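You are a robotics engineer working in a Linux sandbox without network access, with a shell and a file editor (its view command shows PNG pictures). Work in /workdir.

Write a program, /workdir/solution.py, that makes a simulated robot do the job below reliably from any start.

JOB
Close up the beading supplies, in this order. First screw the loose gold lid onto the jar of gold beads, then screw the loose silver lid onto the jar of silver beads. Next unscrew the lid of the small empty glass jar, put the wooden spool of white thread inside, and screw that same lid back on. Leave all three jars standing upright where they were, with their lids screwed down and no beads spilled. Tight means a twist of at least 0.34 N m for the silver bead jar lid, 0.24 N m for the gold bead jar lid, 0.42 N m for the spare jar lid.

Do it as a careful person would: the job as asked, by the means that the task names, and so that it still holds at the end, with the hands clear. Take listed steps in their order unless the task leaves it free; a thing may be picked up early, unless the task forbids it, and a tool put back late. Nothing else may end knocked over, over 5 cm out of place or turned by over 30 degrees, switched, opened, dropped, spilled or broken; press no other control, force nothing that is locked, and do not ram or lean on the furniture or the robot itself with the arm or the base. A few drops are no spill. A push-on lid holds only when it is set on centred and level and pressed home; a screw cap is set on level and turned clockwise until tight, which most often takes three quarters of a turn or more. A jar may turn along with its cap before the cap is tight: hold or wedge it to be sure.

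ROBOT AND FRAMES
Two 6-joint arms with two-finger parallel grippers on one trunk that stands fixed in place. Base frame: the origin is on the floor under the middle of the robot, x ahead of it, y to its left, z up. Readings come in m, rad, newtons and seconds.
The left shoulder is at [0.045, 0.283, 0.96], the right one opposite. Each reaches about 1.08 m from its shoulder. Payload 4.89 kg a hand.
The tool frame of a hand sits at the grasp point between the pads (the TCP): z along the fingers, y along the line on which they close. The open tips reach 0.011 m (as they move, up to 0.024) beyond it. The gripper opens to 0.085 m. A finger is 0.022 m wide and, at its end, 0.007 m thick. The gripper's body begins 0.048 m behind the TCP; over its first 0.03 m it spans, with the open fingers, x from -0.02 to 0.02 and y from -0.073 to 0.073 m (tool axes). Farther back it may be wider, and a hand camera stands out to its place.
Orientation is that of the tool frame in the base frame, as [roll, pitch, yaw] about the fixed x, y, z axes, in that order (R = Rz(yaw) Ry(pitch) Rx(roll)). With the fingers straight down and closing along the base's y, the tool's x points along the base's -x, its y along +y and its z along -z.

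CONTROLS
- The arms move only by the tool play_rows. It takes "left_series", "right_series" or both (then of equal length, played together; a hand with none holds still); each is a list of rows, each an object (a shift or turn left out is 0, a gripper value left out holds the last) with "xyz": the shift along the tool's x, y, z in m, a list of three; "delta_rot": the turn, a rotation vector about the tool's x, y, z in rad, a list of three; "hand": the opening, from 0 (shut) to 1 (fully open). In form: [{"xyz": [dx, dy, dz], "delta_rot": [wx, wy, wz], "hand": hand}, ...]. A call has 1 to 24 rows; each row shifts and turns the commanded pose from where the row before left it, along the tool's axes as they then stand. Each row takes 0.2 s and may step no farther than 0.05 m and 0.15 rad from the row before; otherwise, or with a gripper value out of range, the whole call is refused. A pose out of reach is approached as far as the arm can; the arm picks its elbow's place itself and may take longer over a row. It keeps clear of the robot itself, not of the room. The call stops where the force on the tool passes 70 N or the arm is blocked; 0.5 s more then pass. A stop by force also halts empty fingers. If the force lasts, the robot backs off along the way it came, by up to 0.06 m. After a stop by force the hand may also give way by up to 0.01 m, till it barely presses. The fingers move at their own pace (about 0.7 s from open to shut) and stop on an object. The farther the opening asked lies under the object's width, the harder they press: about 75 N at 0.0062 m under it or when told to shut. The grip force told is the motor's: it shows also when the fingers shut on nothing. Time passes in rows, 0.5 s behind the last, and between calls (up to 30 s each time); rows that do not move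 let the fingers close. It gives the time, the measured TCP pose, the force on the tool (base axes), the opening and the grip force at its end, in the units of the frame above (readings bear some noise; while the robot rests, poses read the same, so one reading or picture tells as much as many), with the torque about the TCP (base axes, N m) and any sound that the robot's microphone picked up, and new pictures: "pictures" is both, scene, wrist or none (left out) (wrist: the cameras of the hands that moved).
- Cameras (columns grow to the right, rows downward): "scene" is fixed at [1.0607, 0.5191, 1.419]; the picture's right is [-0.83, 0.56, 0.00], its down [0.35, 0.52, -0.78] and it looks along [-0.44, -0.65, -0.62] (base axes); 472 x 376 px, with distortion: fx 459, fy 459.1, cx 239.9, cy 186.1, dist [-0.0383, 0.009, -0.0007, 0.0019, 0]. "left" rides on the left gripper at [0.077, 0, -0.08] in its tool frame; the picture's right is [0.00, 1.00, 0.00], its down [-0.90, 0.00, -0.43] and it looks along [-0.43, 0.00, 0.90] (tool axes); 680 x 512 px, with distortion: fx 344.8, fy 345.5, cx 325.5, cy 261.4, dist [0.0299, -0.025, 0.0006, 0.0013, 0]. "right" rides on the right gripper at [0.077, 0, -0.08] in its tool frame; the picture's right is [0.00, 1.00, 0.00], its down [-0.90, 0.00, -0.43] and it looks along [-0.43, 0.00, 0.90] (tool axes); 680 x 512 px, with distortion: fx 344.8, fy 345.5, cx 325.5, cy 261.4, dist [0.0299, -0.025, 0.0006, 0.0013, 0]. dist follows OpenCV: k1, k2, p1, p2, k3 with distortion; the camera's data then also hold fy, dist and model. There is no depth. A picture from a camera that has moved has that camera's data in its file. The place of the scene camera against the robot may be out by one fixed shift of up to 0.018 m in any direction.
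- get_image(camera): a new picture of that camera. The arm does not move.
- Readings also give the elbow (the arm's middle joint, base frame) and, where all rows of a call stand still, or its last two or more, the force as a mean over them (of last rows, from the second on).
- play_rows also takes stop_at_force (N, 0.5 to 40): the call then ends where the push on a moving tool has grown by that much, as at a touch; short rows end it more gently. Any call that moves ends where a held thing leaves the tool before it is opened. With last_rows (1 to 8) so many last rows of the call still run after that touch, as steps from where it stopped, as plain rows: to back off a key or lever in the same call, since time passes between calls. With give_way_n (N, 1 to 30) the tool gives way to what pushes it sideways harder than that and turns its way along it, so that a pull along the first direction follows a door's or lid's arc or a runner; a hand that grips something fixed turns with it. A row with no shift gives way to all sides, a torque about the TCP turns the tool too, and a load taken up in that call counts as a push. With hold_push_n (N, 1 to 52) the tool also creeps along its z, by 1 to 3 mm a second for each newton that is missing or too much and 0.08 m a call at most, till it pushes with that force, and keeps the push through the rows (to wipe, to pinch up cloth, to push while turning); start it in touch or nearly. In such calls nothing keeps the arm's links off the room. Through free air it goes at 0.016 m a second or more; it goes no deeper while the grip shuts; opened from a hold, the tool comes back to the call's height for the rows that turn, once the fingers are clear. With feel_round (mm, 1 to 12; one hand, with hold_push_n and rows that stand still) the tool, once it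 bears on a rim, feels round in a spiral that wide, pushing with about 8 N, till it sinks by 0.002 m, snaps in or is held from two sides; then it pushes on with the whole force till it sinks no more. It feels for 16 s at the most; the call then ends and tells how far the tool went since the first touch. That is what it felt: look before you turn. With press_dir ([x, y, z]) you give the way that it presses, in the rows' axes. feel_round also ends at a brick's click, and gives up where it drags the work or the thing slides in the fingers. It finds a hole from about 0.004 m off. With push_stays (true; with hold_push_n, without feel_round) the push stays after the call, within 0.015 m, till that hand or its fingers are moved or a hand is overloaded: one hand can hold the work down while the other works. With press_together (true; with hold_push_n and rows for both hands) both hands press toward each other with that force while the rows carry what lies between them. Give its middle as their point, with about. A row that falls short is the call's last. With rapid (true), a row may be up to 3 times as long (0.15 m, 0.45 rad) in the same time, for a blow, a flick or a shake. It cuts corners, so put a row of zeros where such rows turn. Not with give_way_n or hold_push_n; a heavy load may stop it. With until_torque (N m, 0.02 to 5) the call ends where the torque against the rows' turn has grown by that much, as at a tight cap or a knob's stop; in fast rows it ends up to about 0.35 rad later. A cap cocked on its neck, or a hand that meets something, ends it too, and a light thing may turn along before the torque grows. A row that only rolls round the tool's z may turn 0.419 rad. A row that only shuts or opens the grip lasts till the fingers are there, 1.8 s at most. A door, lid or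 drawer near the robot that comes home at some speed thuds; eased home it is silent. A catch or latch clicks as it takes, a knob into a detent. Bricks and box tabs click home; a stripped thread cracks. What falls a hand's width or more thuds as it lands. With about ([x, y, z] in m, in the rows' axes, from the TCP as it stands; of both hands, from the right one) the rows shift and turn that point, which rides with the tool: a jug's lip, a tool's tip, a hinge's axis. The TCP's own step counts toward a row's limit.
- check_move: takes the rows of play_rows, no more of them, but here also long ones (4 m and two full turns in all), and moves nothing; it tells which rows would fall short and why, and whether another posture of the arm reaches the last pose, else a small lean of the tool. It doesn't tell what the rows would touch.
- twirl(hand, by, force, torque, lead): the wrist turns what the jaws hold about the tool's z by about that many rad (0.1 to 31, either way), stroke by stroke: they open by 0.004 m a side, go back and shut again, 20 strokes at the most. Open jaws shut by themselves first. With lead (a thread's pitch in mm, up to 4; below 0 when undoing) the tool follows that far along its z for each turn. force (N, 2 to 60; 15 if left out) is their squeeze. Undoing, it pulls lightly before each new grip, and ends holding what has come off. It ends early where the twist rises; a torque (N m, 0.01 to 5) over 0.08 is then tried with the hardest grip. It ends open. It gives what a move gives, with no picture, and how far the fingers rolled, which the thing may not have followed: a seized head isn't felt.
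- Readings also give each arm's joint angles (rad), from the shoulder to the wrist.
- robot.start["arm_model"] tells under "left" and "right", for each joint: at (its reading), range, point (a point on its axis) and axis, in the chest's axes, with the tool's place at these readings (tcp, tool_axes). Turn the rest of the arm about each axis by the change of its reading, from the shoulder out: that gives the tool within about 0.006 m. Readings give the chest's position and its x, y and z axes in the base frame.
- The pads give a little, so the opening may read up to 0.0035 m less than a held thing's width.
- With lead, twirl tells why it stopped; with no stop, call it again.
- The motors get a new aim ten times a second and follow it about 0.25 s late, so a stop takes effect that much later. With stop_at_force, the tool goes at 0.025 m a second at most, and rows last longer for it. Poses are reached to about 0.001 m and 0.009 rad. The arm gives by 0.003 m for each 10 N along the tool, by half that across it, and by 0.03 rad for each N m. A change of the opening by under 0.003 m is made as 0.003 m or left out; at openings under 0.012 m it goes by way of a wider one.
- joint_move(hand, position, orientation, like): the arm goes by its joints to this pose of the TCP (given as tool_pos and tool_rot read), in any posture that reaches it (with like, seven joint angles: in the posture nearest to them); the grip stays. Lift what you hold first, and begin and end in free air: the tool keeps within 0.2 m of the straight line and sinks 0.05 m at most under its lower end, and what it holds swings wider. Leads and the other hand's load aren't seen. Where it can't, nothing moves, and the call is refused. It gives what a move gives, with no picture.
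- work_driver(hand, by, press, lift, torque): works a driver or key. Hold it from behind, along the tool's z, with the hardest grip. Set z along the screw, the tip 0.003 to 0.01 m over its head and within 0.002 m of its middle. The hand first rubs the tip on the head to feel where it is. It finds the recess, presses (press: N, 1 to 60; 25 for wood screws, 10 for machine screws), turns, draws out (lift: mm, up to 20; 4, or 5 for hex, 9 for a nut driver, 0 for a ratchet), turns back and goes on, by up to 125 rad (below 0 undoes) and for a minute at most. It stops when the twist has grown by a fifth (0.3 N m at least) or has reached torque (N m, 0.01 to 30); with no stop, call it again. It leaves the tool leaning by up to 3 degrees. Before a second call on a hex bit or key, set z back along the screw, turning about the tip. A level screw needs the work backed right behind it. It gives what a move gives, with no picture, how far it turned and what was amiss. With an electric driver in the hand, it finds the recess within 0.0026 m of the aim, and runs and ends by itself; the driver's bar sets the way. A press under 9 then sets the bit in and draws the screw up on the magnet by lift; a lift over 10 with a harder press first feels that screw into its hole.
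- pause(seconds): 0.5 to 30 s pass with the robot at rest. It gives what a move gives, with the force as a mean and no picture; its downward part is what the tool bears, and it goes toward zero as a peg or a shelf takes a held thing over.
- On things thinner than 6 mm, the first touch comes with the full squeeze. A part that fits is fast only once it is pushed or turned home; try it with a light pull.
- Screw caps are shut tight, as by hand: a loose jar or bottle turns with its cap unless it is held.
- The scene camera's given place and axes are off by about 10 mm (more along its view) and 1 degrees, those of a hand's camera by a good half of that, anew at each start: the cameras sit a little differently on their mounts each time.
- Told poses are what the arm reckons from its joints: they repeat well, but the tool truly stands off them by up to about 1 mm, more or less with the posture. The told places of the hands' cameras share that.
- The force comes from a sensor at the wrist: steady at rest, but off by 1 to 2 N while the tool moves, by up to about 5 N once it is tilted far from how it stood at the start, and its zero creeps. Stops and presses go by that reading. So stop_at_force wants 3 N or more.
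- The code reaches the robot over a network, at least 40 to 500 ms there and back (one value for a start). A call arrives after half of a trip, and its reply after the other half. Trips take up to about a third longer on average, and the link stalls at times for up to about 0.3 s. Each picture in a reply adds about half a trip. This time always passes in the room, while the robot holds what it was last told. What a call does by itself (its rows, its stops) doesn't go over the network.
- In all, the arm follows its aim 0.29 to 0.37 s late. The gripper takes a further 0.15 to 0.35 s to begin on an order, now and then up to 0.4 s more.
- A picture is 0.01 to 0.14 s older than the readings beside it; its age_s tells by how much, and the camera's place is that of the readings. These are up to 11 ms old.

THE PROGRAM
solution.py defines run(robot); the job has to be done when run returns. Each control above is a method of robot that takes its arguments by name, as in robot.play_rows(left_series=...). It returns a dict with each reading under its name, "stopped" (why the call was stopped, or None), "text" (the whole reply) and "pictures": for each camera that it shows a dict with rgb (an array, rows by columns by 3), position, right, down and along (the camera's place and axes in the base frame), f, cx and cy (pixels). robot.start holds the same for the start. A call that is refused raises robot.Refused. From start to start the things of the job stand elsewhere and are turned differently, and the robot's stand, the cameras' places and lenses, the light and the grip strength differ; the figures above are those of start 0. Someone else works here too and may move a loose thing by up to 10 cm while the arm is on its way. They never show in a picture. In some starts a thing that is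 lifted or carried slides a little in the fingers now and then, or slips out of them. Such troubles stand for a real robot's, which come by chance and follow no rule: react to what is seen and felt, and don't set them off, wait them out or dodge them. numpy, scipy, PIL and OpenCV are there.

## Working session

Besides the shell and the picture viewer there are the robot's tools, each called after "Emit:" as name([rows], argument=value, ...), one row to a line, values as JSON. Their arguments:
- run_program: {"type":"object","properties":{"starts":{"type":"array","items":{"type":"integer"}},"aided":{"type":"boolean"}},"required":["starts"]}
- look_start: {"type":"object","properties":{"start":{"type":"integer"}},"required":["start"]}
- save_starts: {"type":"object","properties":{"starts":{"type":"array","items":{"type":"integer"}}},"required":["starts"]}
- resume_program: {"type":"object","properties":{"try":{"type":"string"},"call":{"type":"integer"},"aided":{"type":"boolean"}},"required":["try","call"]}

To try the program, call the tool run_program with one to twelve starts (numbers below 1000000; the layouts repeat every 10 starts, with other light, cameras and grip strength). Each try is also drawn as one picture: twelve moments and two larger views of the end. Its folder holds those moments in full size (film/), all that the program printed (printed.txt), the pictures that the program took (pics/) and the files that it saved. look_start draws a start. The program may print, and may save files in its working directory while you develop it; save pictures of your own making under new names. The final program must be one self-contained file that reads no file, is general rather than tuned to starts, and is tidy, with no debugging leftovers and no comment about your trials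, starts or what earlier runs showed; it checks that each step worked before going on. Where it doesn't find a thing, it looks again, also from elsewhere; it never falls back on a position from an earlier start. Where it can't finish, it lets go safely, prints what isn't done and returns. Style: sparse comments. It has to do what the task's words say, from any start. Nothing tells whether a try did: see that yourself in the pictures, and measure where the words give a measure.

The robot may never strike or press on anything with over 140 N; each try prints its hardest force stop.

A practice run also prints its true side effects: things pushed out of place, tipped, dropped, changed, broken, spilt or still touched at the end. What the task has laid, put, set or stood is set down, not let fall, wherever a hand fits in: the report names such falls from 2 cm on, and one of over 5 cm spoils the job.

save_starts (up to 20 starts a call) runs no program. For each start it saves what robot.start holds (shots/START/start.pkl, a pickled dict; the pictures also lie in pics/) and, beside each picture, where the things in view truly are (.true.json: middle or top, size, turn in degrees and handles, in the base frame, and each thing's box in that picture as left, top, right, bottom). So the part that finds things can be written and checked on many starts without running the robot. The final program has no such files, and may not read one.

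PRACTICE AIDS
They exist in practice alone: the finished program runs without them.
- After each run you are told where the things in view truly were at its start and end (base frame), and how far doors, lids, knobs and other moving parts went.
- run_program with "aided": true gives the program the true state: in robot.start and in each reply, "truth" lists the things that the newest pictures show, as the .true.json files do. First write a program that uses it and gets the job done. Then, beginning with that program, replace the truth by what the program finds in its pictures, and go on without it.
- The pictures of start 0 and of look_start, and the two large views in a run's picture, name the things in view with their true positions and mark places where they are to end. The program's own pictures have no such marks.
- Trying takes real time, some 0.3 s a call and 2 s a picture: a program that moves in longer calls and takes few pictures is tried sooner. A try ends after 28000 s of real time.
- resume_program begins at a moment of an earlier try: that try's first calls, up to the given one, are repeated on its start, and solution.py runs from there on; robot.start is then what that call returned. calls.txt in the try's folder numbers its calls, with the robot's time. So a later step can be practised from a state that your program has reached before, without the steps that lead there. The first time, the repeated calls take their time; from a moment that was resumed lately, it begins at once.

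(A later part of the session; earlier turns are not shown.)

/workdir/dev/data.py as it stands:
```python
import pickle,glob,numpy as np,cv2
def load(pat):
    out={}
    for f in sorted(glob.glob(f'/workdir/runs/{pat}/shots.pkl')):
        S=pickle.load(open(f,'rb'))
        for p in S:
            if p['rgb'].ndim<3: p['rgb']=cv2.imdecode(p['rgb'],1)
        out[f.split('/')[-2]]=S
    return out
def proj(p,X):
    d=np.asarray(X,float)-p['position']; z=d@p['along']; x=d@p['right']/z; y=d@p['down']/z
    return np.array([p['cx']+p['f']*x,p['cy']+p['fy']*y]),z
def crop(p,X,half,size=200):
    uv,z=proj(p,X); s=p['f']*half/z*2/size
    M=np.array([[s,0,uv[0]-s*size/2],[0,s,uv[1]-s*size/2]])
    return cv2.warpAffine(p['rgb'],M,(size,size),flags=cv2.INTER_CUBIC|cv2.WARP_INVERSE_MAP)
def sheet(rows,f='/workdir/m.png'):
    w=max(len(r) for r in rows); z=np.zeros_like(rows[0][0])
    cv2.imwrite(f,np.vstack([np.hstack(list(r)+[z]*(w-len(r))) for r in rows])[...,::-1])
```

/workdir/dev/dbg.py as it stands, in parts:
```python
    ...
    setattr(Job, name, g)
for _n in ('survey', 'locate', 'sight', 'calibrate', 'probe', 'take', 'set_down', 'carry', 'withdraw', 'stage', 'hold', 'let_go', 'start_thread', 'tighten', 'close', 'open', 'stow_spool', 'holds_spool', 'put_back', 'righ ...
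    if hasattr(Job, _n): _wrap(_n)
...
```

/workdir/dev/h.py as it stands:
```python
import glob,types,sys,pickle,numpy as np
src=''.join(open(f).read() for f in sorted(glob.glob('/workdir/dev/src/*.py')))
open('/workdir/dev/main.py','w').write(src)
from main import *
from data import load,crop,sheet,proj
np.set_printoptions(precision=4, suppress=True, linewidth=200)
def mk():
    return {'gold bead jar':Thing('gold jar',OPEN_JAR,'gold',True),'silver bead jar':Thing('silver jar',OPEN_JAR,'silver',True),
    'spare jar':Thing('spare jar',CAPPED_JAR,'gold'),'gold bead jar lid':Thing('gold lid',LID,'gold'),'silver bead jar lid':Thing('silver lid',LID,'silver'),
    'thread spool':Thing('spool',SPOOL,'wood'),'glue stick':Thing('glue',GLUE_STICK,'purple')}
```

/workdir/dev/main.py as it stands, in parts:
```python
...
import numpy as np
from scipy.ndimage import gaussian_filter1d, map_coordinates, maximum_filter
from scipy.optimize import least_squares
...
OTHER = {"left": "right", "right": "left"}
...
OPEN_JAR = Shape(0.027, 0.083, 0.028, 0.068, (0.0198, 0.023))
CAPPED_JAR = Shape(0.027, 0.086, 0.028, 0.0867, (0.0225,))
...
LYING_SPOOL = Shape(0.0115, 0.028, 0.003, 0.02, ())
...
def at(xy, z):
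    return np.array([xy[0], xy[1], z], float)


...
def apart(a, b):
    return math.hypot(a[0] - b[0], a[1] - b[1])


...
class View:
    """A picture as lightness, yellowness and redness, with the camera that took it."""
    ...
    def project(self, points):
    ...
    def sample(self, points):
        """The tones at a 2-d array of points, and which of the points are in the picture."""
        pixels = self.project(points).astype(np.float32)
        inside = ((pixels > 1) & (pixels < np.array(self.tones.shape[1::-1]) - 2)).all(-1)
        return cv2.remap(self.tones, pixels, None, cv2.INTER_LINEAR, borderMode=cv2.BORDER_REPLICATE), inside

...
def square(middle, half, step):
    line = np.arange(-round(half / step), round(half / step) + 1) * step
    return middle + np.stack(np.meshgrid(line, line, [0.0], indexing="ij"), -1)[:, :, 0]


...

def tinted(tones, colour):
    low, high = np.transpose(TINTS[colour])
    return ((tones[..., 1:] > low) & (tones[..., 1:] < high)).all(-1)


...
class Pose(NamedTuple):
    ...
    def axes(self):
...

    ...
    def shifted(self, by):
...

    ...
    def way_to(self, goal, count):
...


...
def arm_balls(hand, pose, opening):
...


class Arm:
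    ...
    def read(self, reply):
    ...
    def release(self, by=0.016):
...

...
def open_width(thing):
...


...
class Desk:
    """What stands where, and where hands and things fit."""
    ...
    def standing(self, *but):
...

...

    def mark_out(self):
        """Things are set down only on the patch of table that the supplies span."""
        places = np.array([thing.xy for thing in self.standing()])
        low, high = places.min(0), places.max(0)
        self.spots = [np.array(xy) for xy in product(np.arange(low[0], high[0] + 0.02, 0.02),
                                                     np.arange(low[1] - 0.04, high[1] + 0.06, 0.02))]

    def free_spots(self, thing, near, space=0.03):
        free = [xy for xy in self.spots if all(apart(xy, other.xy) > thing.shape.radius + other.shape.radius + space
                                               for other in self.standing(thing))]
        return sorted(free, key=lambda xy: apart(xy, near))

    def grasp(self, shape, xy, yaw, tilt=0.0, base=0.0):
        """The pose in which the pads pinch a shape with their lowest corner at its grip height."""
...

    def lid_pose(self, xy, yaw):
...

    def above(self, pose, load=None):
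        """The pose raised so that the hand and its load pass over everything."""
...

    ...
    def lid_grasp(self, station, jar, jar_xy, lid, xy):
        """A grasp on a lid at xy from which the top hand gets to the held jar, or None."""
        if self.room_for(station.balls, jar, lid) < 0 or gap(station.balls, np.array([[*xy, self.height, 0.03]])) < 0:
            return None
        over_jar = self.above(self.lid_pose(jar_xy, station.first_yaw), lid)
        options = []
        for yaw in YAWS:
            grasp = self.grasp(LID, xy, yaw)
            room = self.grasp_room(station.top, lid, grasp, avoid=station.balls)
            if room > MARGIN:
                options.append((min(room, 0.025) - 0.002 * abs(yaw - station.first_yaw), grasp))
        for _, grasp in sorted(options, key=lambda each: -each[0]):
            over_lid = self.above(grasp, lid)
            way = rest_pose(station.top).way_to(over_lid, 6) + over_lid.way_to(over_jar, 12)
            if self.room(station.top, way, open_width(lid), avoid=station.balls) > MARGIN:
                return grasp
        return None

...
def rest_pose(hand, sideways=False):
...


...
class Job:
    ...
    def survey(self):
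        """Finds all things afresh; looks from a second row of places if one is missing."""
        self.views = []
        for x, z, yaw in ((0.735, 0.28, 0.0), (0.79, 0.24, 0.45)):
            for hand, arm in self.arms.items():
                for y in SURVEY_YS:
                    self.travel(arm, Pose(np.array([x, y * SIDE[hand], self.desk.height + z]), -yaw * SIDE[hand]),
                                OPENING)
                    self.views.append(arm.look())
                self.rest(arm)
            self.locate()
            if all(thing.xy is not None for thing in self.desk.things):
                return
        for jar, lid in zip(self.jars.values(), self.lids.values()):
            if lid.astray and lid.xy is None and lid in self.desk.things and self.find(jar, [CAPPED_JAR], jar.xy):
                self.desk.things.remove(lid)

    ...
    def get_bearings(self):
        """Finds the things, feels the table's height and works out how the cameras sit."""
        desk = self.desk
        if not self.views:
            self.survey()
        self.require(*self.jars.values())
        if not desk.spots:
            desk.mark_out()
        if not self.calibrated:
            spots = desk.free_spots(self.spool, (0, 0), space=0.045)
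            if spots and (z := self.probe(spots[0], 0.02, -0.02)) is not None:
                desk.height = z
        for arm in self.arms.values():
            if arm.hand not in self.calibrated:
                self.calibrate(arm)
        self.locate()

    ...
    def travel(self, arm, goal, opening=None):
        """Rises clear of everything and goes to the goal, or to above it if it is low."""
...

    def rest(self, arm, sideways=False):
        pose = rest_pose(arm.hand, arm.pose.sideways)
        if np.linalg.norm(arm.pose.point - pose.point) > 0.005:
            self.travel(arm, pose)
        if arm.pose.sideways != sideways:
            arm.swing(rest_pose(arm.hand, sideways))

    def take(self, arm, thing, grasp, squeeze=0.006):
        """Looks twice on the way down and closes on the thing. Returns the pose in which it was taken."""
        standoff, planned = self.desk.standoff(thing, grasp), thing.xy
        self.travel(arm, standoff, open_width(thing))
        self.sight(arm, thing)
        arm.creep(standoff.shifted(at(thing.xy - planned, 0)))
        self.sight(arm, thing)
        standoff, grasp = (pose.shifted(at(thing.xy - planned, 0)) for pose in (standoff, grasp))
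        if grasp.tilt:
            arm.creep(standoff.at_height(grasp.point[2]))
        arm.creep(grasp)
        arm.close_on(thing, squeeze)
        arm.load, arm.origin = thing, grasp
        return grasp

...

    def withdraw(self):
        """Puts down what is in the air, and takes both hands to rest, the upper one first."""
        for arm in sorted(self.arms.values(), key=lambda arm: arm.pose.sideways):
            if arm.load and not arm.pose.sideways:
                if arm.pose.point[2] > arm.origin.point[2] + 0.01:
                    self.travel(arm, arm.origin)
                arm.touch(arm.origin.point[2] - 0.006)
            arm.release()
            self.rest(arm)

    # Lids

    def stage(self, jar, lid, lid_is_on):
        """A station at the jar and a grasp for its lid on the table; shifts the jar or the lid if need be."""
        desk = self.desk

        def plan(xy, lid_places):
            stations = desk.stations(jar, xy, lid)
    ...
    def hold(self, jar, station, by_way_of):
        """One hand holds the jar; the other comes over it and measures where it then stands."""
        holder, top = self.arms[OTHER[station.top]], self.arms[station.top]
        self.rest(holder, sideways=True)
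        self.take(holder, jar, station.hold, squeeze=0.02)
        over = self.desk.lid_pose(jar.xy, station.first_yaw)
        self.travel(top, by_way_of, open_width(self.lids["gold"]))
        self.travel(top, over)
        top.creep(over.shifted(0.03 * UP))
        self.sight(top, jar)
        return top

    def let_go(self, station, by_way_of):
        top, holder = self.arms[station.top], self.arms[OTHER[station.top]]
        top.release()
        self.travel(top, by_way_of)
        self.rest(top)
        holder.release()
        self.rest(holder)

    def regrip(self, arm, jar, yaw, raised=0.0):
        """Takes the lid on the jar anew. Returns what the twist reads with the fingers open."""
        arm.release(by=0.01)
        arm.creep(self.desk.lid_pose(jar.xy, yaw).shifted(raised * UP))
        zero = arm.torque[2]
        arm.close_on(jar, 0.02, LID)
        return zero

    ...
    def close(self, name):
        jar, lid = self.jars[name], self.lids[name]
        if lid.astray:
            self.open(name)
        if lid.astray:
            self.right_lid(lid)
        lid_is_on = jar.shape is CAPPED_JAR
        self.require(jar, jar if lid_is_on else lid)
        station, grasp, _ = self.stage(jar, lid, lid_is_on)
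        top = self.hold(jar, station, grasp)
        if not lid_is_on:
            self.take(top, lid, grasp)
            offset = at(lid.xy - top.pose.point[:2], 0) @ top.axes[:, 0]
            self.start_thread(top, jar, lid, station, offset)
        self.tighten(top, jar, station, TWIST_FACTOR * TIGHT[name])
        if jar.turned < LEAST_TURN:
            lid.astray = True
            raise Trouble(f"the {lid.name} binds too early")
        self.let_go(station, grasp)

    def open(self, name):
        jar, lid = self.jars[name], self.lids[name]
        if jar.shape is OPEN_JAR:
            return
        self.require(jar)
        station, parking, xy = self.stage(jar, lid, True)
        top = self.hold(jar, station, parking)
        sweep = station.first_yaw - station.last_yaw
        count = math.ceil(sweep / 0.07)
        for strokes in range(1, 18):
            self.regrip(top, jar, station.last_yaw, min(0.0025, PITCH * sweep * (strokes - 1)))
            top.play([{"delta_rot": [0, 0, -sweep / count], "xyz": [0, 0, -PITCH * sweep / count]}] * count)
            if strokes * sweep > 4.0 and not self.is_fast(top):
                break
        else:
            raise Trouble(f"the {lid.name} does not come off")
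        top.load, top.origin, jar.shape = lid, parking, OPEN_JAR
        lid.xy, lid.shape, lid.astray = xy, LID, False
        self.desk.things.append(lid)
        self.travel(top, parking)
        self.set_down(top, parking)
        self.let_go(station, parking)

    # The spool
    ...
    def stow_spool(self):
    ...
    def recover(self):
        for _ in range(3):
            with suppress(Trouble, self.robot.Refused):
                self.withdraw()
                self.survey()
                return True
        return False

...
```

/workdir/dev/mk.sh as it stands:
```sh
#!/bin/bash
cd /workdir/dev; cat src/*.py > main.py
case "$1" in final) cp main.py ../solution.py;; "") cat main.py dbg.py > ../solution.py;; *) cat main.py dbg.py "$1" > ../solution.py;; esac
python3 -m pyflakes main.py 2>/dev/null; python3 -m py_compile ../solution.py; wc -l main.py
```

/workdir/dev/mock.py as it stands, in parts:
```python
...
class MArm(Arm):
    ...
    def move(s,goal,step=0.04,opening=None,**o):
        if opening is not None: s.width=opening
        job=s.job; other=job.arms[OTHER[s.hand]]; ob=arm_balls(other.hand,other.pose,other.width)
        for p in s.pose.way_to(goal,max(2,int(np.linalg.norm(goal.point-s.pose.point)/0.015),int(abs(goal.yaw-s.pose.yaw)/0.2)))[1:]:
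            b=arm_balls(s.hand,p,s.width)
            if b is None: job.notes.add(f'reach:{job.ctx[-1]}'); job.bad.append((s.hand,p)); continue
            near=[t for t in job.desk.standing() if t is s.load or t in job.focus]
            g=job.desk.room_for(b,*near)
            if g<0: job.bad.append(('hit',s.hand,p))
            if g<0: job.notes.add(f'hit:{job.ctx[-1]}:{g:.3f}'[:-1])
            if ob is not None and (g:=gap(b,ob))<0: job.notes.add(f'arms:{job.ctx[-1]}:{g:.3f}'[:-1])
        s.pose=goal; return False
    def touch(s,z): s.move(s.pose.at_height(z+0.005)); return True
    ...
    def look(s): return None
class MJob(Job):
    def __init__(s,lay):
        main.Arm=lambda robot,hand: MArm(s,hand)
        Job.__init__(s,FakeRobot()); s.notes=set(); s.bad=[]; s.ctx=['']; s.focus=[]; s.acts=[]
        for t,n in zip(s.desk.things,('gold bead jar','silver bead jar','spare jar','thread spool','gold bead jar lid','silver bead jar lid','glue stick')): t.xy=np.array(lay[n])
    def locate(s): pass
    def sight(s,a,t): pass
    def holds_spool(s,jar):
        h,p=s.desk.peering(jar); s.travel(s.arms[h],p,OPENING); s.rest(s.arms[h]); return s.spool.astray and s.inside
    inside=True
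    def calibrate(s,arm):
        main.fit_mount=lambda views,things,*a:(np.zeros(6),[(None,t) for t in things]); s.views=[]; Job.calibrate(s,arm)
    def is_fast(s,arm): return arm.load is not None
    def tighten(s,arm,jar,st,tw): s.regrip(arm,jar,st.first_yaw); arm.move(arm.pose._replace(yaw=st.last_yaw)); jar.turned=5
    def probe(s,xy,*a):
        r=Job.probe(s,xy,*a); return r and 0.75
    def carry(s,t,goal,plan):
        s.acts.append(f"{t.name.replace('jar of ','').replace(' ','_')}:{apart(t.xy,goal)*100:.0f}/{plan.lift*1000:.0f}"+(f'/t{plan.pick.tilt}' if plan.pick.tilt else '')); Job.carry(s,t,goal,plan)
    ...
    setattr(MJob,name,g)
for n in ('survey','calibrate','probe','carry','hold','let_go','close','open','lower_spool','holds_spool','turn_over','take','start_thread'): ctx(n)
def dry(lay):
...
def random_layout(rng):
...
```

View /workdir/m.png

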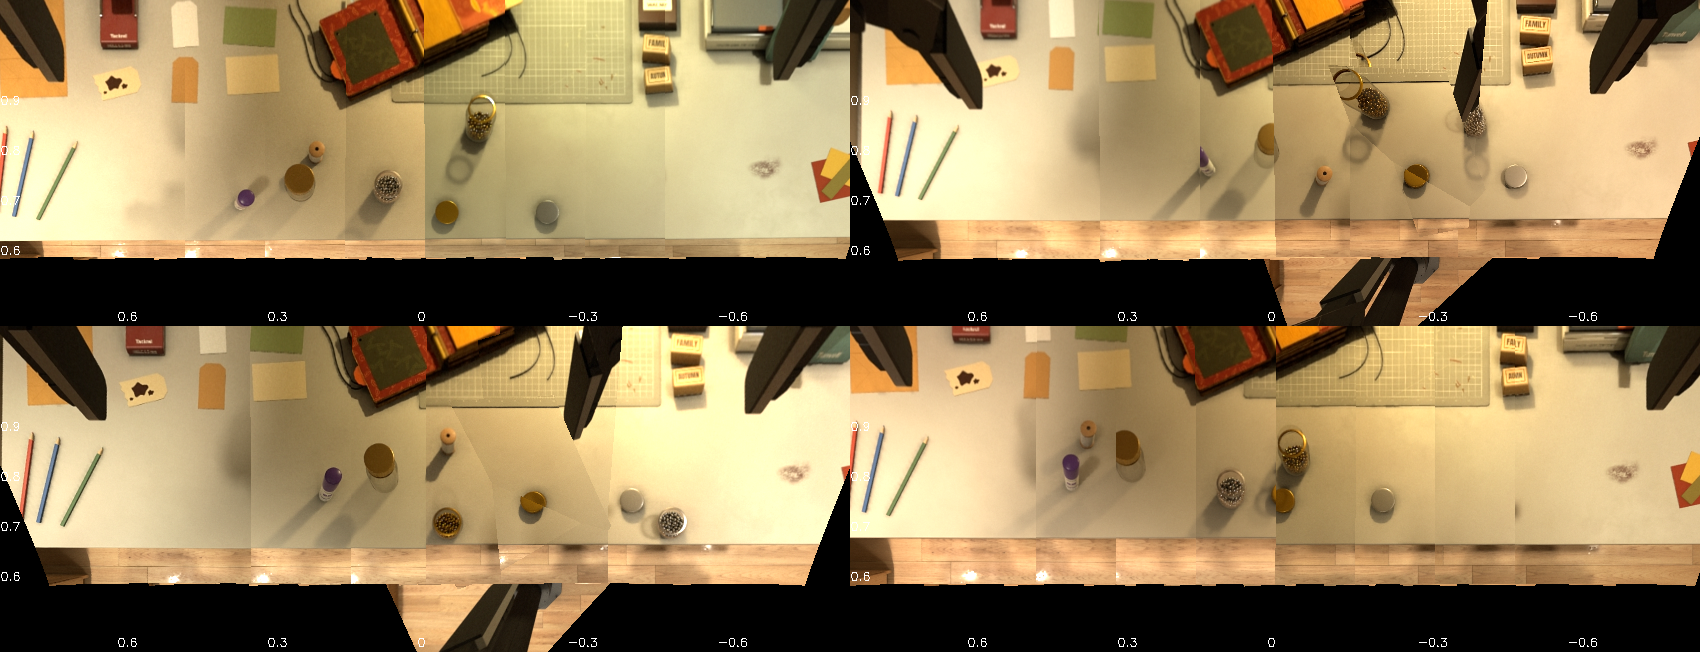

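```bash
cd /workdir/dev; python3 - <<'E'
def sub(f,a,b,n=1):
    s=open(f).read(); assert s.count(a)>=1,(f,a); open(f,'w').write(s.replace(a,b) if n==0 else s.replace(a,b,n))
def between(f,a,b,new):
    s=open(f).read(); i=s.index(a); j=s.index(b,i+1) if b else len(s); open(f,'w').write(s[:i]+new+s[j:])
A,B,C,D,E=('src/'+n+'.py' for n in ('a_things','b_see','c_arm','d_plan','e_job'))
sub(A,'import gaussian_filter1d','import distance_transform_edt, gaussian_filter1d')
sub(B,'def tinted(','''def bare_table(view, grid, step):
    """How far each point of a grid on the table is from the nearest edge that the picture shows."""
    tones, inside = view.sample(grid)
    tones = cv2.GaussianBlur(tones, (0, 0), 1.0)
    slope = np.linalg.norm(np.gradient(tones, step, axis=(0, 1)), axis=(0, -1))
    return step * distance_transform_edt(inside & (slope < 9))


def tinted(''')
between(D,'    def mark_out(','    def free_spots(','''    def mark_out(self, views):
        """Things are set down only amid the supplies, or beside them where a picture shows bare table."""
        places = np.array([thing.xy for thing in self.standing()])
        low, high = places.min(0), places.max(0)
        grid = square(at(high, self.height) * [1, 0, 1], 0.6, 0.002)
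        bare = np.max([bare_table(view, grid, 0.002)[::10, ::10] for view in views], 0) > 0.044
        spots = grid[::10, ::10, :2]
        amid = ((spots >= low) & (spots <= high)).all(-1)
        self.spots = list(spots[amid | bare & (spots[..., 0] <= high[0]) & (spots[..., 0] > low[0] - 0.1)])

''')
sub(E,'desk.mark_out()','desk.mark_out(self.views)')
sub(E,'desk.free_spots(self.spool, (0, 0), space=0.045)','desk.free_spots(self.lids["spare"], self.spool.xy if self.spool.xy is not None else (0, 0), space=0.045)')
E
cat > t4.py <<'E'
from h import *
import time
D=load('0[01][07]*')
ims=[]
for k in ('010_start47','007_start26','007_start22','010_start43','007_start25','007_start28'):
    S=D[k]; xs=np.arange(1.0,0.56,-0.002); ys=np.arange(0.85,-0.85,-0.002)
    G=np.stack(np.meshgrid(xs,ys,[0.75],indexing='ij'),-1)[:,:,0]
    best=np.full(G.shape[:2],9.); out=np.zeros(G.shape,np.uint8); V=[]; tr={}
    for p in S[:8]:
        v=View(p['cam'],p,np.zeros(6)); px=v.project(G).astype(np.float32); _,ins=v.sample(G); V.append(v); tr.update(p['truth'])
        d=np.where(ins,np.hypot(*(G[...,:2]-v.eye[:2]).transpose(2,0,1)),99)
        m=d<best; out[m]=cv2.remap(p['rgb'],px,None,cv2.INTER_LINEAR)[m]; best=np.minimum(best,d)
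    out=np.clip(out*1.5,0,255).astype(np.uint8)
    th=mk()
    for n,t in th.items(): t.xy=np.array(tr[n]['centre'][:2])
    d=Desk(list(th.values())); t=time.time(); d.mark_out(V); print(len(d.spots),time.time()-t)
    for x,y in d.spots: cv2.circle(out,(int((0.85-y)/0.002),int((1.0-x)/0.002)),1,(0,0,255),-1)
    ims.append(out)
sheet([ims[:2],ims[2:4],ims[4:]])
E
python3 t4.py
```

```text
523 0.490095853805542
480 0.47324466705322266
454 0.45987963676452637
361 0.46358370780944824
394 0.46694087982177734
489 0.46213793754577637
```

View /workdir/m.png

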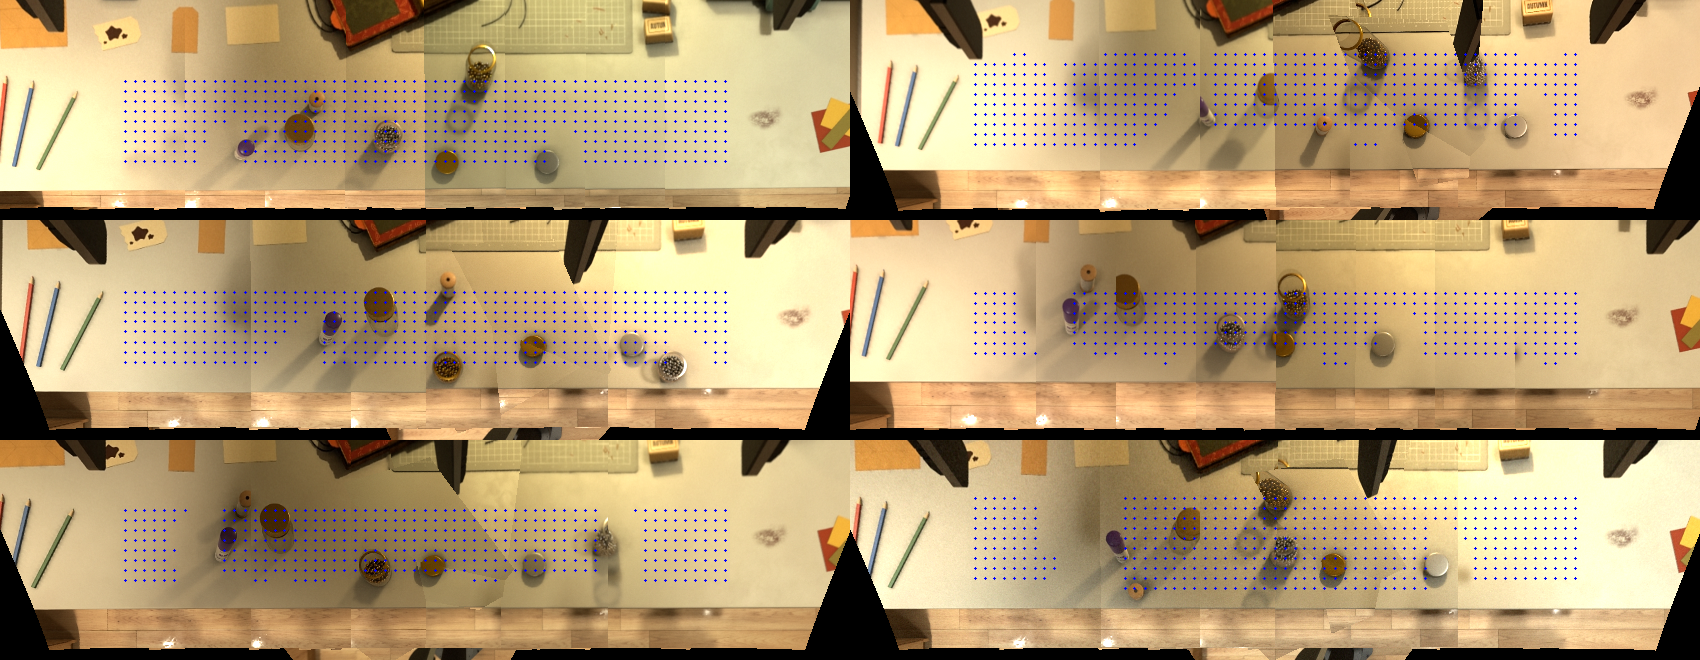

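```bash
cd /workdir/dev; python3 - <<'E'
def sub(f,a,b,n=1):
    s=open(f).read(); assert s.count(a)>=1,(f,a); open(f,'w').write(s.replace(a,b) if n==0 else s.replace(a,b,n))
A,B,C,D,E=('src/'+n+'.py' for n in ('a_things','b_see','c_arm','d_plan','e_job'))
sub(B,"tones = cv2.GaussianBlur(tones, (0, 0), 1.0)\n    slope","tones = cv2.GaussianBlur(tones * [0.15, 1, 1], (0, 0), 1.5)\n    slope")
sub(B,"slope < 9","slope < 7")
sub(B,"the nearest edge that the picture shows.","the nearest edge other than a shadow's.")
sub(D,"places.min(0), places.max(0)\n        grid = square(at(high, self.height) * [1, 0, 1], 0.6, 0.002)","places.min(0) - 0.005, places.max(0) + 0.005\n        grid = square(np.array([high[0] - 0.01, 0, self.height]), 0.6, 0.002)")
E
python3 t4.py
```

```text
524 0.5853016376495361
496 0.5211646556854248
461 0.5198144912719727
386 0.5046651363372803
419 0.5284488201141357
543 0.5192315578460693
```

View /workdir/m.png

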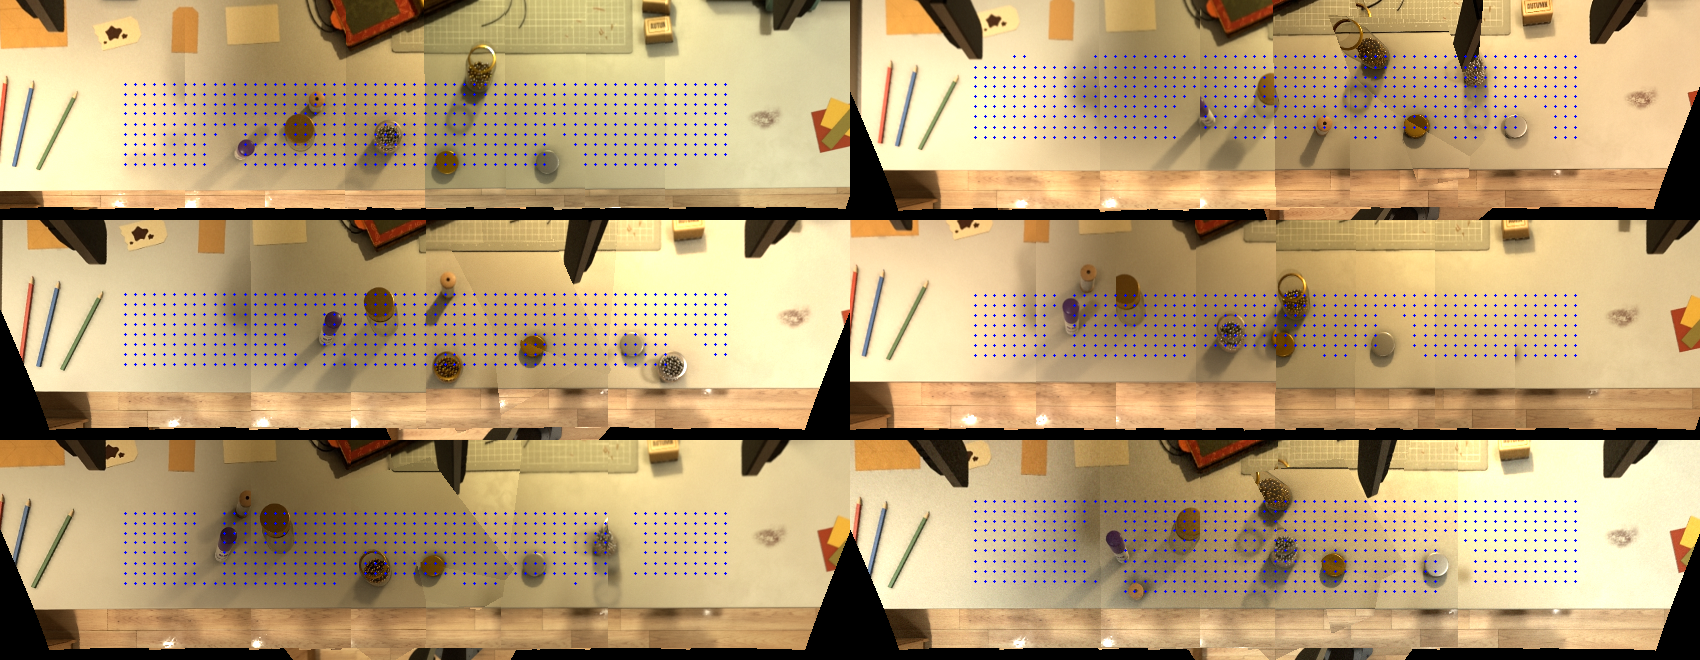

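```bash
cd /workdir/dev; python3 - <<'E'
def sub(f,a,b,n=1):
    s=open(f).read(); assert s.count(a)>=1,(f,a); open(f,'w').write(s.replace(a,b) if n==0 else s.replace(a,b,n))
A,B,C,D,E=('src/'+n+'.py' for n in ('a_things','b_see','c_arm','d_plan','e_job'))
sub(E,'''desk.free_spots(self.lids["spare"], self.spool.xy if self.spool.xy is not None else (0, 0), space=0.045)''','''desk.free_spots(self.lids["spare"], self.jars["spare"].xy, space=0.05)''')
sub(E,'''        holder.release()
        self.rest(holder)
''','''        holder.release()
        holder.move(holder.pose.shifted(-0.03 * at(holder.axes[:, 2], 0)), step=0.01)
        self.rest(holder)
''')
sub('mock.py',"class MJob(Job):","""def _mark(s,views):
    P=np.array([t.xy for t in s.standing()]); s.spots=[np.array(xy) for xy in product(np.arange(P[:,0].max()-0.005,min(P[:,0].min(),P[2,0]-0.075)-0.005,-0.02),np.arange(-0.6,0.61,0.02))]
Desk.mark_out=_mark
class MJob(Job):""")
sub('mock.py',"job.notes.add(f'arms:","job.bad.append(('arms',s.hand,p,other.pose)); job.notes.add(f'arms:")
E
(python3 mock.py 0 50 > m1.txt &  python3 mock.py 50 100 > m2.txt; wait; cat m1.txt m2.txt | grep -v "ok.*\[\]$"; head -10 m1.txt;  cat m1.txt m2.txt | grep  "beads:[0-9]*/\(118\|55\)\|jar:[0-9]*/\(118\|55\)")
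```

```text
11 ok 7s gold_beads:6/6 gold_lid:13/6 gold_beads:6/6 spare_jar:5/6 spare_jar:5/6 ['arms:let_go:-0.00']
15 ok 4s silver_lid:19/6 ['arms:let_go:-0.00', 'arms:let_go:-0.01', 'arms:let_go:-0.02']
24 ok 4s gold_beads:8/6 gold_lid:3/6 gold_beads:8/6 ['arms:let_go:-0.00', 'arms:let_go:-0.01']
29 ok 6s silver_beads:10/6 silver_lid:9/6 silver_beads:10/6 ['arms:hold:-0.00', 'arms:let_go:-0.00']
31 ok 7s silver_lid:11/6 spare_jar:6/6 spare_jar:6/6 ['arms:hold:-0.00', 'arms:let_go:-0.00']
35 ok 12s gold_beads:5/6 gold_lid:14/6 gold_beads:5/6 silver_beads:7/6/t-0.35 silver_beads:7/6/t-0.35 ['arms:let_go:-0.00']
42 ok 8s gold_lid:15/6 silver_beads:8/6/t-0.35 silver_beads:8/6/t-0.35 ['arms:let_go:-0.00']
46 ok 9s gold_lid:8/6 ['arms:let_go:-0.00']
53 ok 22s gold_lid:27/25 silver_lid:20/6 ['arms:let_go:-0.00', 'arms:let_go:-0.01']
55 ok 1s  ['arms:let_go:-0.00']
85 ok 2s gold_lid:14/6 ['arms:hold:-0.00', 'arms:let_go:-0.00']
87 ok 3s gold_beads:21/25 gold_beads:21/6 ['arms:let_go:-0.00']
92 ok 6s gold_beads:8/6 gold_lid:12/6 gold_beads:8/6 spare_jar:7/6 spare_jar:7/6 ['arms:hold:-0.00', 'arms:let_go:-0.00']
93 ok 7s silver_lid:9/6 spare_jar:5/6 spare_jar:5/6 ['arms:hold:-0.00', 'arms:let_go:-0.00']
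0 ok 1s silver_beads:11/6 silver_beads:11/6 []
1 ok 2s gold_beads:3/6/t-0.35 gold_beads:3/6/t-0.35 []
2 ok 3s silver_beads:15/25 silver_beads:15/6 spool:5/6 []
3 ok 1s gold_lid:11/6 []
4 ok 6s gold_lid:15/6 []
5 ok 3s silver_beads:5/6 silver_lid:5/6 silver_beads:5/6 []
6 ok 3s gold_beads:13/6 gold_beads:13/6 silver_beads:12/6 silver_beads:12/6 []
7 ok 3s gold_lid:9/6 []
8 ok 2s gold_beads:14/6/t0.35 gold_beads:14/6/t0.35 []
9 ok 1s  []
12 ok 6s gold_beads:19/118 gold_beads:19/118 []
84 ok 5s gold_beads:37/118 gold_beads:37/118 silver_beads:7/6 silver_beads:7/6 []
```

```bash
cd /workdir/dev; cat > t9.py <<'E'
from mock import *
f=lambda p:(np.round(p.point,2).tolist(),round(float(p.yaw),1),p.tilt)
for k in (15,24,29,31,53,85):
    r,j=dry(random_layout(np.random.default_rng(k))); print(k,len(j.bad))
    for b in j.bad[::max(1,len(j.bad)//2)]:
        B=arm_balls(b[1],b[2],0.06); O=arm_balls(OTHER[b[1]],b[3],0.06); d=np.linalg.norm(B[:,None,:3]-O[:,:3],axis=-1)-B[:,3:]-O[:,3]
        print('   ',b[1],f(b[2]),f(b[3]),np.unravel_index(d.argmin(),d.shape),round(d.min(),3))
E
python3 t9.py | sed 's/np.int64//g'
```

```text
15 6
    left ([0.83, 0.09, 0.89], -2.2, np.float64(0.0)) ([0.87, 0.11, 0.79], 4.2, 1.31) ((7), (14)) -0.003
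    left ([0.8, 0.07, 0.89], -1.7, np.float64(0.0)) ([0.87, 0.11, 0.79], 4.2, 1.31) ((7), (14)) -0.021
24 4
    left ([0.81, 0.06, 0.89], -1.8, np.float64(0.0)) ([0.85, 0.09, 0.79], 4.3, 1.31) ((7), (14)) -0.007
    left ([0.78, 0.05, 0.89], -1.4, np.float64(0.0)) ([0.85, 0.09, 0.79], 4.3, 1.31) ((7), (14)) -0.008
29 5
    left ([0.69, 0.06, 0.94], -1.8, np.float64(0.0)) ([0.7, 0.22, 0.79], 3.5, 1.31) ((5), (20)) 0.001
    left ([0.7, 0.04, 0.93], -2.0, np.float64(0.0)) ([0.7, 0.22, 0.79], 3.5, 1.31) ((6), (20)) -0.001
    left ([0.7, 0.05, 0.93], -1.9, np.float64(0.0)) ([0.7, 0.22, 0.79], 3.5, 1.31) ((5), (20)) -0.0
31 7
    left ([0.71, 0.06, 0.94], -1.4, np.float64(0.0)) ([0.71, 0.2, 0.79], 3.5, 1.31) ((5), (20)) 0.001
    left ([0.72, 0.02, 0.93], -1.6, np.float64(0.0)) ([0.71, 0.2, 0.79], 3.5, 1.31) ((6), (20)) -0.001
    left ([0.71, 0.05, 0.93], -1.5, np.float64(0.0)) ([0.71, 0.2, 0.79], 3.5, 1.31) ((6), (20)) -0.002
53 5
    left ([0.76, 0.05, 0.89], -2.0, np.float64(0.0)) ([0.79, 0.07, 0.79], 4.4, 1.31) ((7), (14)) -0.002
    left ([0.74, 0.03, 0.89], -1.6, np.float64(0.0)) ([0.79, 0.07, 0.79], 4.4, 1.31) ((7), (14)) -0.017
    left ([0.72, 0.0, 0.89], -1.3, np.float64(0.0)) ([0.79, 0.07, 0.79], 4.4, 1.31) ((7), (14)) -0.01
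85 5
    left ([0.74, 0.12, 0.94], -1.9, np.float64(0.0)) ([0.76, 0.12, 0.79], 2.9, 1.31) ((5), (20)) 0.001
    left ([0.75, 0.09, 0.93], -2.0, np.float64(0.0)) ([0.76, 0.12, 0.79], 2.9, 1.31) ((5), (20)) 0.0
    left ([0.75, 0.11, 0.93], -1.9, np.float64(0.0)) ([0.76, 0.12, 0.79], 2.9, 1.31) ((5), (20)) -0.001
```

```bash
cd /workdir/dev; python3 - <<'E'
def sub(f,a,b,n=1):
    s=open(f).read(); assert s.count(a)>=1,(f,a); open(f,'w').write(s.replace(a,b) if n==0 else s.replace(a,b,n))
def between(f,a,b,new):
    s=open(f).read(); i=s.index(a); j=s.index(b,i+1) if b else len(s); open(f,'w').write(s[:i]+new+s[j:])
A,B,C,D,E=('src/'+n+'.py' for n in ('a_things','b_see','c_arm','d_plan','e_job'))
sub(D,'''        over_jar = self.above(self.lid_pose(jar_xy, station.first_yaw), lid)
''','''        over_jar = [self.above(self.lid_pose(jar_xy, yaw), lid) for yaw in (station.first_yaw, station.last_yaw)]
''')
sub(D,'''            way = rest_pose(station.top).way_to(over_lid, 6) + over_lid.way_to(over_jar, 12)
''','''            way = chain(*(over_lid.way_to(end, 16) for end in (*over_jar, rest_pose(station.top))))
''')
between(E,'    def withdraw(self):','    # Lids','''    def withdraw(self):
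        """Takes both hands to rest by the way they came, the upper one first. What is in the air is put back."""
        for arm in sorted(self.arms.values(), key=lambda arm: arm.pose.sideways):
            if arm.pose.sideways and arm.squeezed_to:
                arm.release()
                arm.move(arm.pose.shifted(-0.03 * at(arm.axes[:, 2], 0)), step=0.01)
            elif arm.origin:
                if not arm.load:
                    arm.release()
                if apart(arm.pose.point, arm.origin.point) > 0.02:
                    self.travel(arm, arm.origin)
                if arm.load:
                    arm.touch(arm.origin.point[2] - 0.006)
            arm.release()
            self.rest(arm)

''')
between(E,'    def let_go(','    def regrip(','')
sub(E,'        self.let_go(station, grasp)\n','        self.withdraw()\n')
sub(E,'        self.let_go(station, parking)\n','        self.withdraw()\n')
sub(E,'''        self.travel(top, by_way_of, open_width(self.lids["gold"]))
''','''        self.travel(top, by_way_of, open_width(self.lids["gold"]))
        top.origin = by_way_of
''')
sub(E,'top.load, top.origin, jar.shape = lid, parking, OPEN_JAR','top.load, jar.shape = lid, OPEN_JAR')
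sub(E,'''        pose = rest_pose(arm.hand, arm.pose.sideways)
''','''        pose, arm.origin = rest_pose(arm.hand, arm.pose.sideways), None
''')
sub(E,'''        arm.load, arm.origin = thing, grasp
''','''        arm.load, arm.origin = thing, None if grasp.sideways else grasp
''') if 0 else None
sub('mock.py',"'let_go'","'withdraw'")
sub(E,'''        self.rest(arm)

    def bring(''','''        self.rest(arm)

    def bring(''')
E
(python3 mock.py 0 60 > m1.txt &  python3 mock.py 60 120 > m2.txt; wait; cat m1.txt m2.txt | grep -v "ok.*\[\]$"; head -10 m1.txt; cat m1.txt m2.txt | awk '{print $3}' | sort -n | tail -3)
```

```text
0 ok 3s silver_beads:11/6 silver_beads:11/6 []
1 ok 3s gold_beads:3/6/t-0.35 gold_beads:3/6/t-0.35 []
2 ok 6s silver_beads:15/25 silver_beads:15/6 spool:5/6 []
3 ok 2s gold_lid:11/6 []
4 ok 12s gold_lid:15/6 []
5 ok 6s silver_beads:5/6 silver_lid:5/6 silver_beads:5/6 []
6 ok 6s gold_beads:13/6 gold_beads:13/6 silver_beads:12/6 silver_beads:12/6 []
7 ok 7s gold_lid:9/6 []
8 ok 4s gold_beads:14/6/t0.35 gold_beads:14/6/t0.35 []
9 ok 2s  []
30s
42s
44s
```

```bash
cd /workdir/dev; cat > t9.py <<'E'
from mock import *
L=pickle.load(open('layouts.pkl','rb'))
for k in range(30):
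    rng=np.random.default_rng(k); lay=L[k] if k<10 else random_layout(rng)
    j=MJob(lay); j.get_bearings(); d=j.desk
    for n in ('gold','silver'): d.things.remove(j.lids[n]); j.jars[n].shape=CAPPED_JAR
    j.open('spare'); sp=j.spool; t=time.time()
    while True:
        a=rng.uniform(); xy=a*sp.xy+(1-a)*j.jars['spare'].xy+rng.normal(0,0.03,2)
        if all(apart(xy,o.xy)>o.shape.radius+0.022 for o in d.standing(sp)): break
    sp.xy=xy; sp.shape=LYING_SPOOL; sp.axis=rng.uniform(0,math.pi); near=min(apart(xy,o.xy) for o in d.standing(sp))
    try: j.stow_spool(); r='ok'
    except Trouble as e: r=str(e)
    print(k,r,np.round(xy,2),round(near,3),j.acts,j.notes,round(time.time()-t))
E
python3 t9.py
```

```text
0 ok [0.75 0.16] 0.079 ['spool:6/118'] set() 0
1 ok [0.79 0.1 ] 0.071 ['spool:8/118/t-0.35'] set() 0
2 ok [0.86 0.11] 0.063 ['spool:19/118'] set() 0
3 ok [0.73 0.31] 0.075 ['spool:23/118/t-0.35'] set() 0
4 there is no way to bring the spool within reach [0.88 0.21] 0.082 [] set() 3
5 there is no way to bring the spool within reach [0.81 0.34] 0.056 [] set() 2
6 ok [ 0.82 -0.12] 0.072 ['spool:7/118'] set() 0
7 there is no way to bring the spool within reach [0.77 0.22] 0.055 [] set() 4
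8 ok [0.73 0.17] 0.075 ['spool:23/118/t-0.35'] set() 0
9 ok [0.7  0.08] 0.167 [] set() 0
10 ok [0.76 0.16] 0.116 ['spool:26/118'] set() 0
11 there is no way to bring the spool within reach [0.83 0.17] 0.057 ['spare_jar:5/6'] set() 4
12 there is no way to bring the spool within reach [ 0.78 -0.13] 0.054 [] set() 3
13 ok [0.87 0.11] 0.119 ['spool:18/118'] set() 0
14 ok [0.89 0.14] 0.079 ['spool:16/118'] set() 0
15 ok [0.85 0.26] 0.101 [] set() 0
16 ok [0.84 0.1 ] 0.078 ['spool:17/118'] set() 0
17 ok [0.67 0.19] 0.063 ['spool:7/118/t-0.6'] set() 0
18 there is no way to bring the spool within reach [0.8  0.14] 0.07 ['spare_jar:5/6'] set() 3
19 there is no way to bring the spool within reach [0.85 0.29] 0.051 [] set() 2
20 ok [ 0.74 -0.03] 0.158 [] set() 0
21 ok [0.74 0.15] 0.056 ['spare_jar:9/6', 'spool:9/118/t0.35'] set() 0
22 ok [ 0.78 -0.01] 0.084 ['spool:9/118'] {'reach:turn_over'} 0
23 there is no way to bring the spool within reach [0.78 0.14] 0.051 [] set() 3
24 there is no way to bring the spool within reach [0.85 0.32] 0.058 [] set() 3
25 ok [0.78 0.28] 0.077 ['spare_jar:12/6', 'spool:21/118'] set() 0
26 ok [0.74 0.08] 0.117 ['spare_jar:8/6', 'spool:28/118', 'spool:6/6'] set() 1
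27 there is no way to bring the spool within reach [0.8  0.13] 0.063 [] set() 5
28 ok [ 0.87 -0.11] 0.107 ['spool:22/118'] set() 1
29 ok [0.87 0.31] 0.082 ['spool:15/118'] set() 0
```

```bash
cd /workdir/dev; ./mk.sh
```

```text
1194 main.py
```

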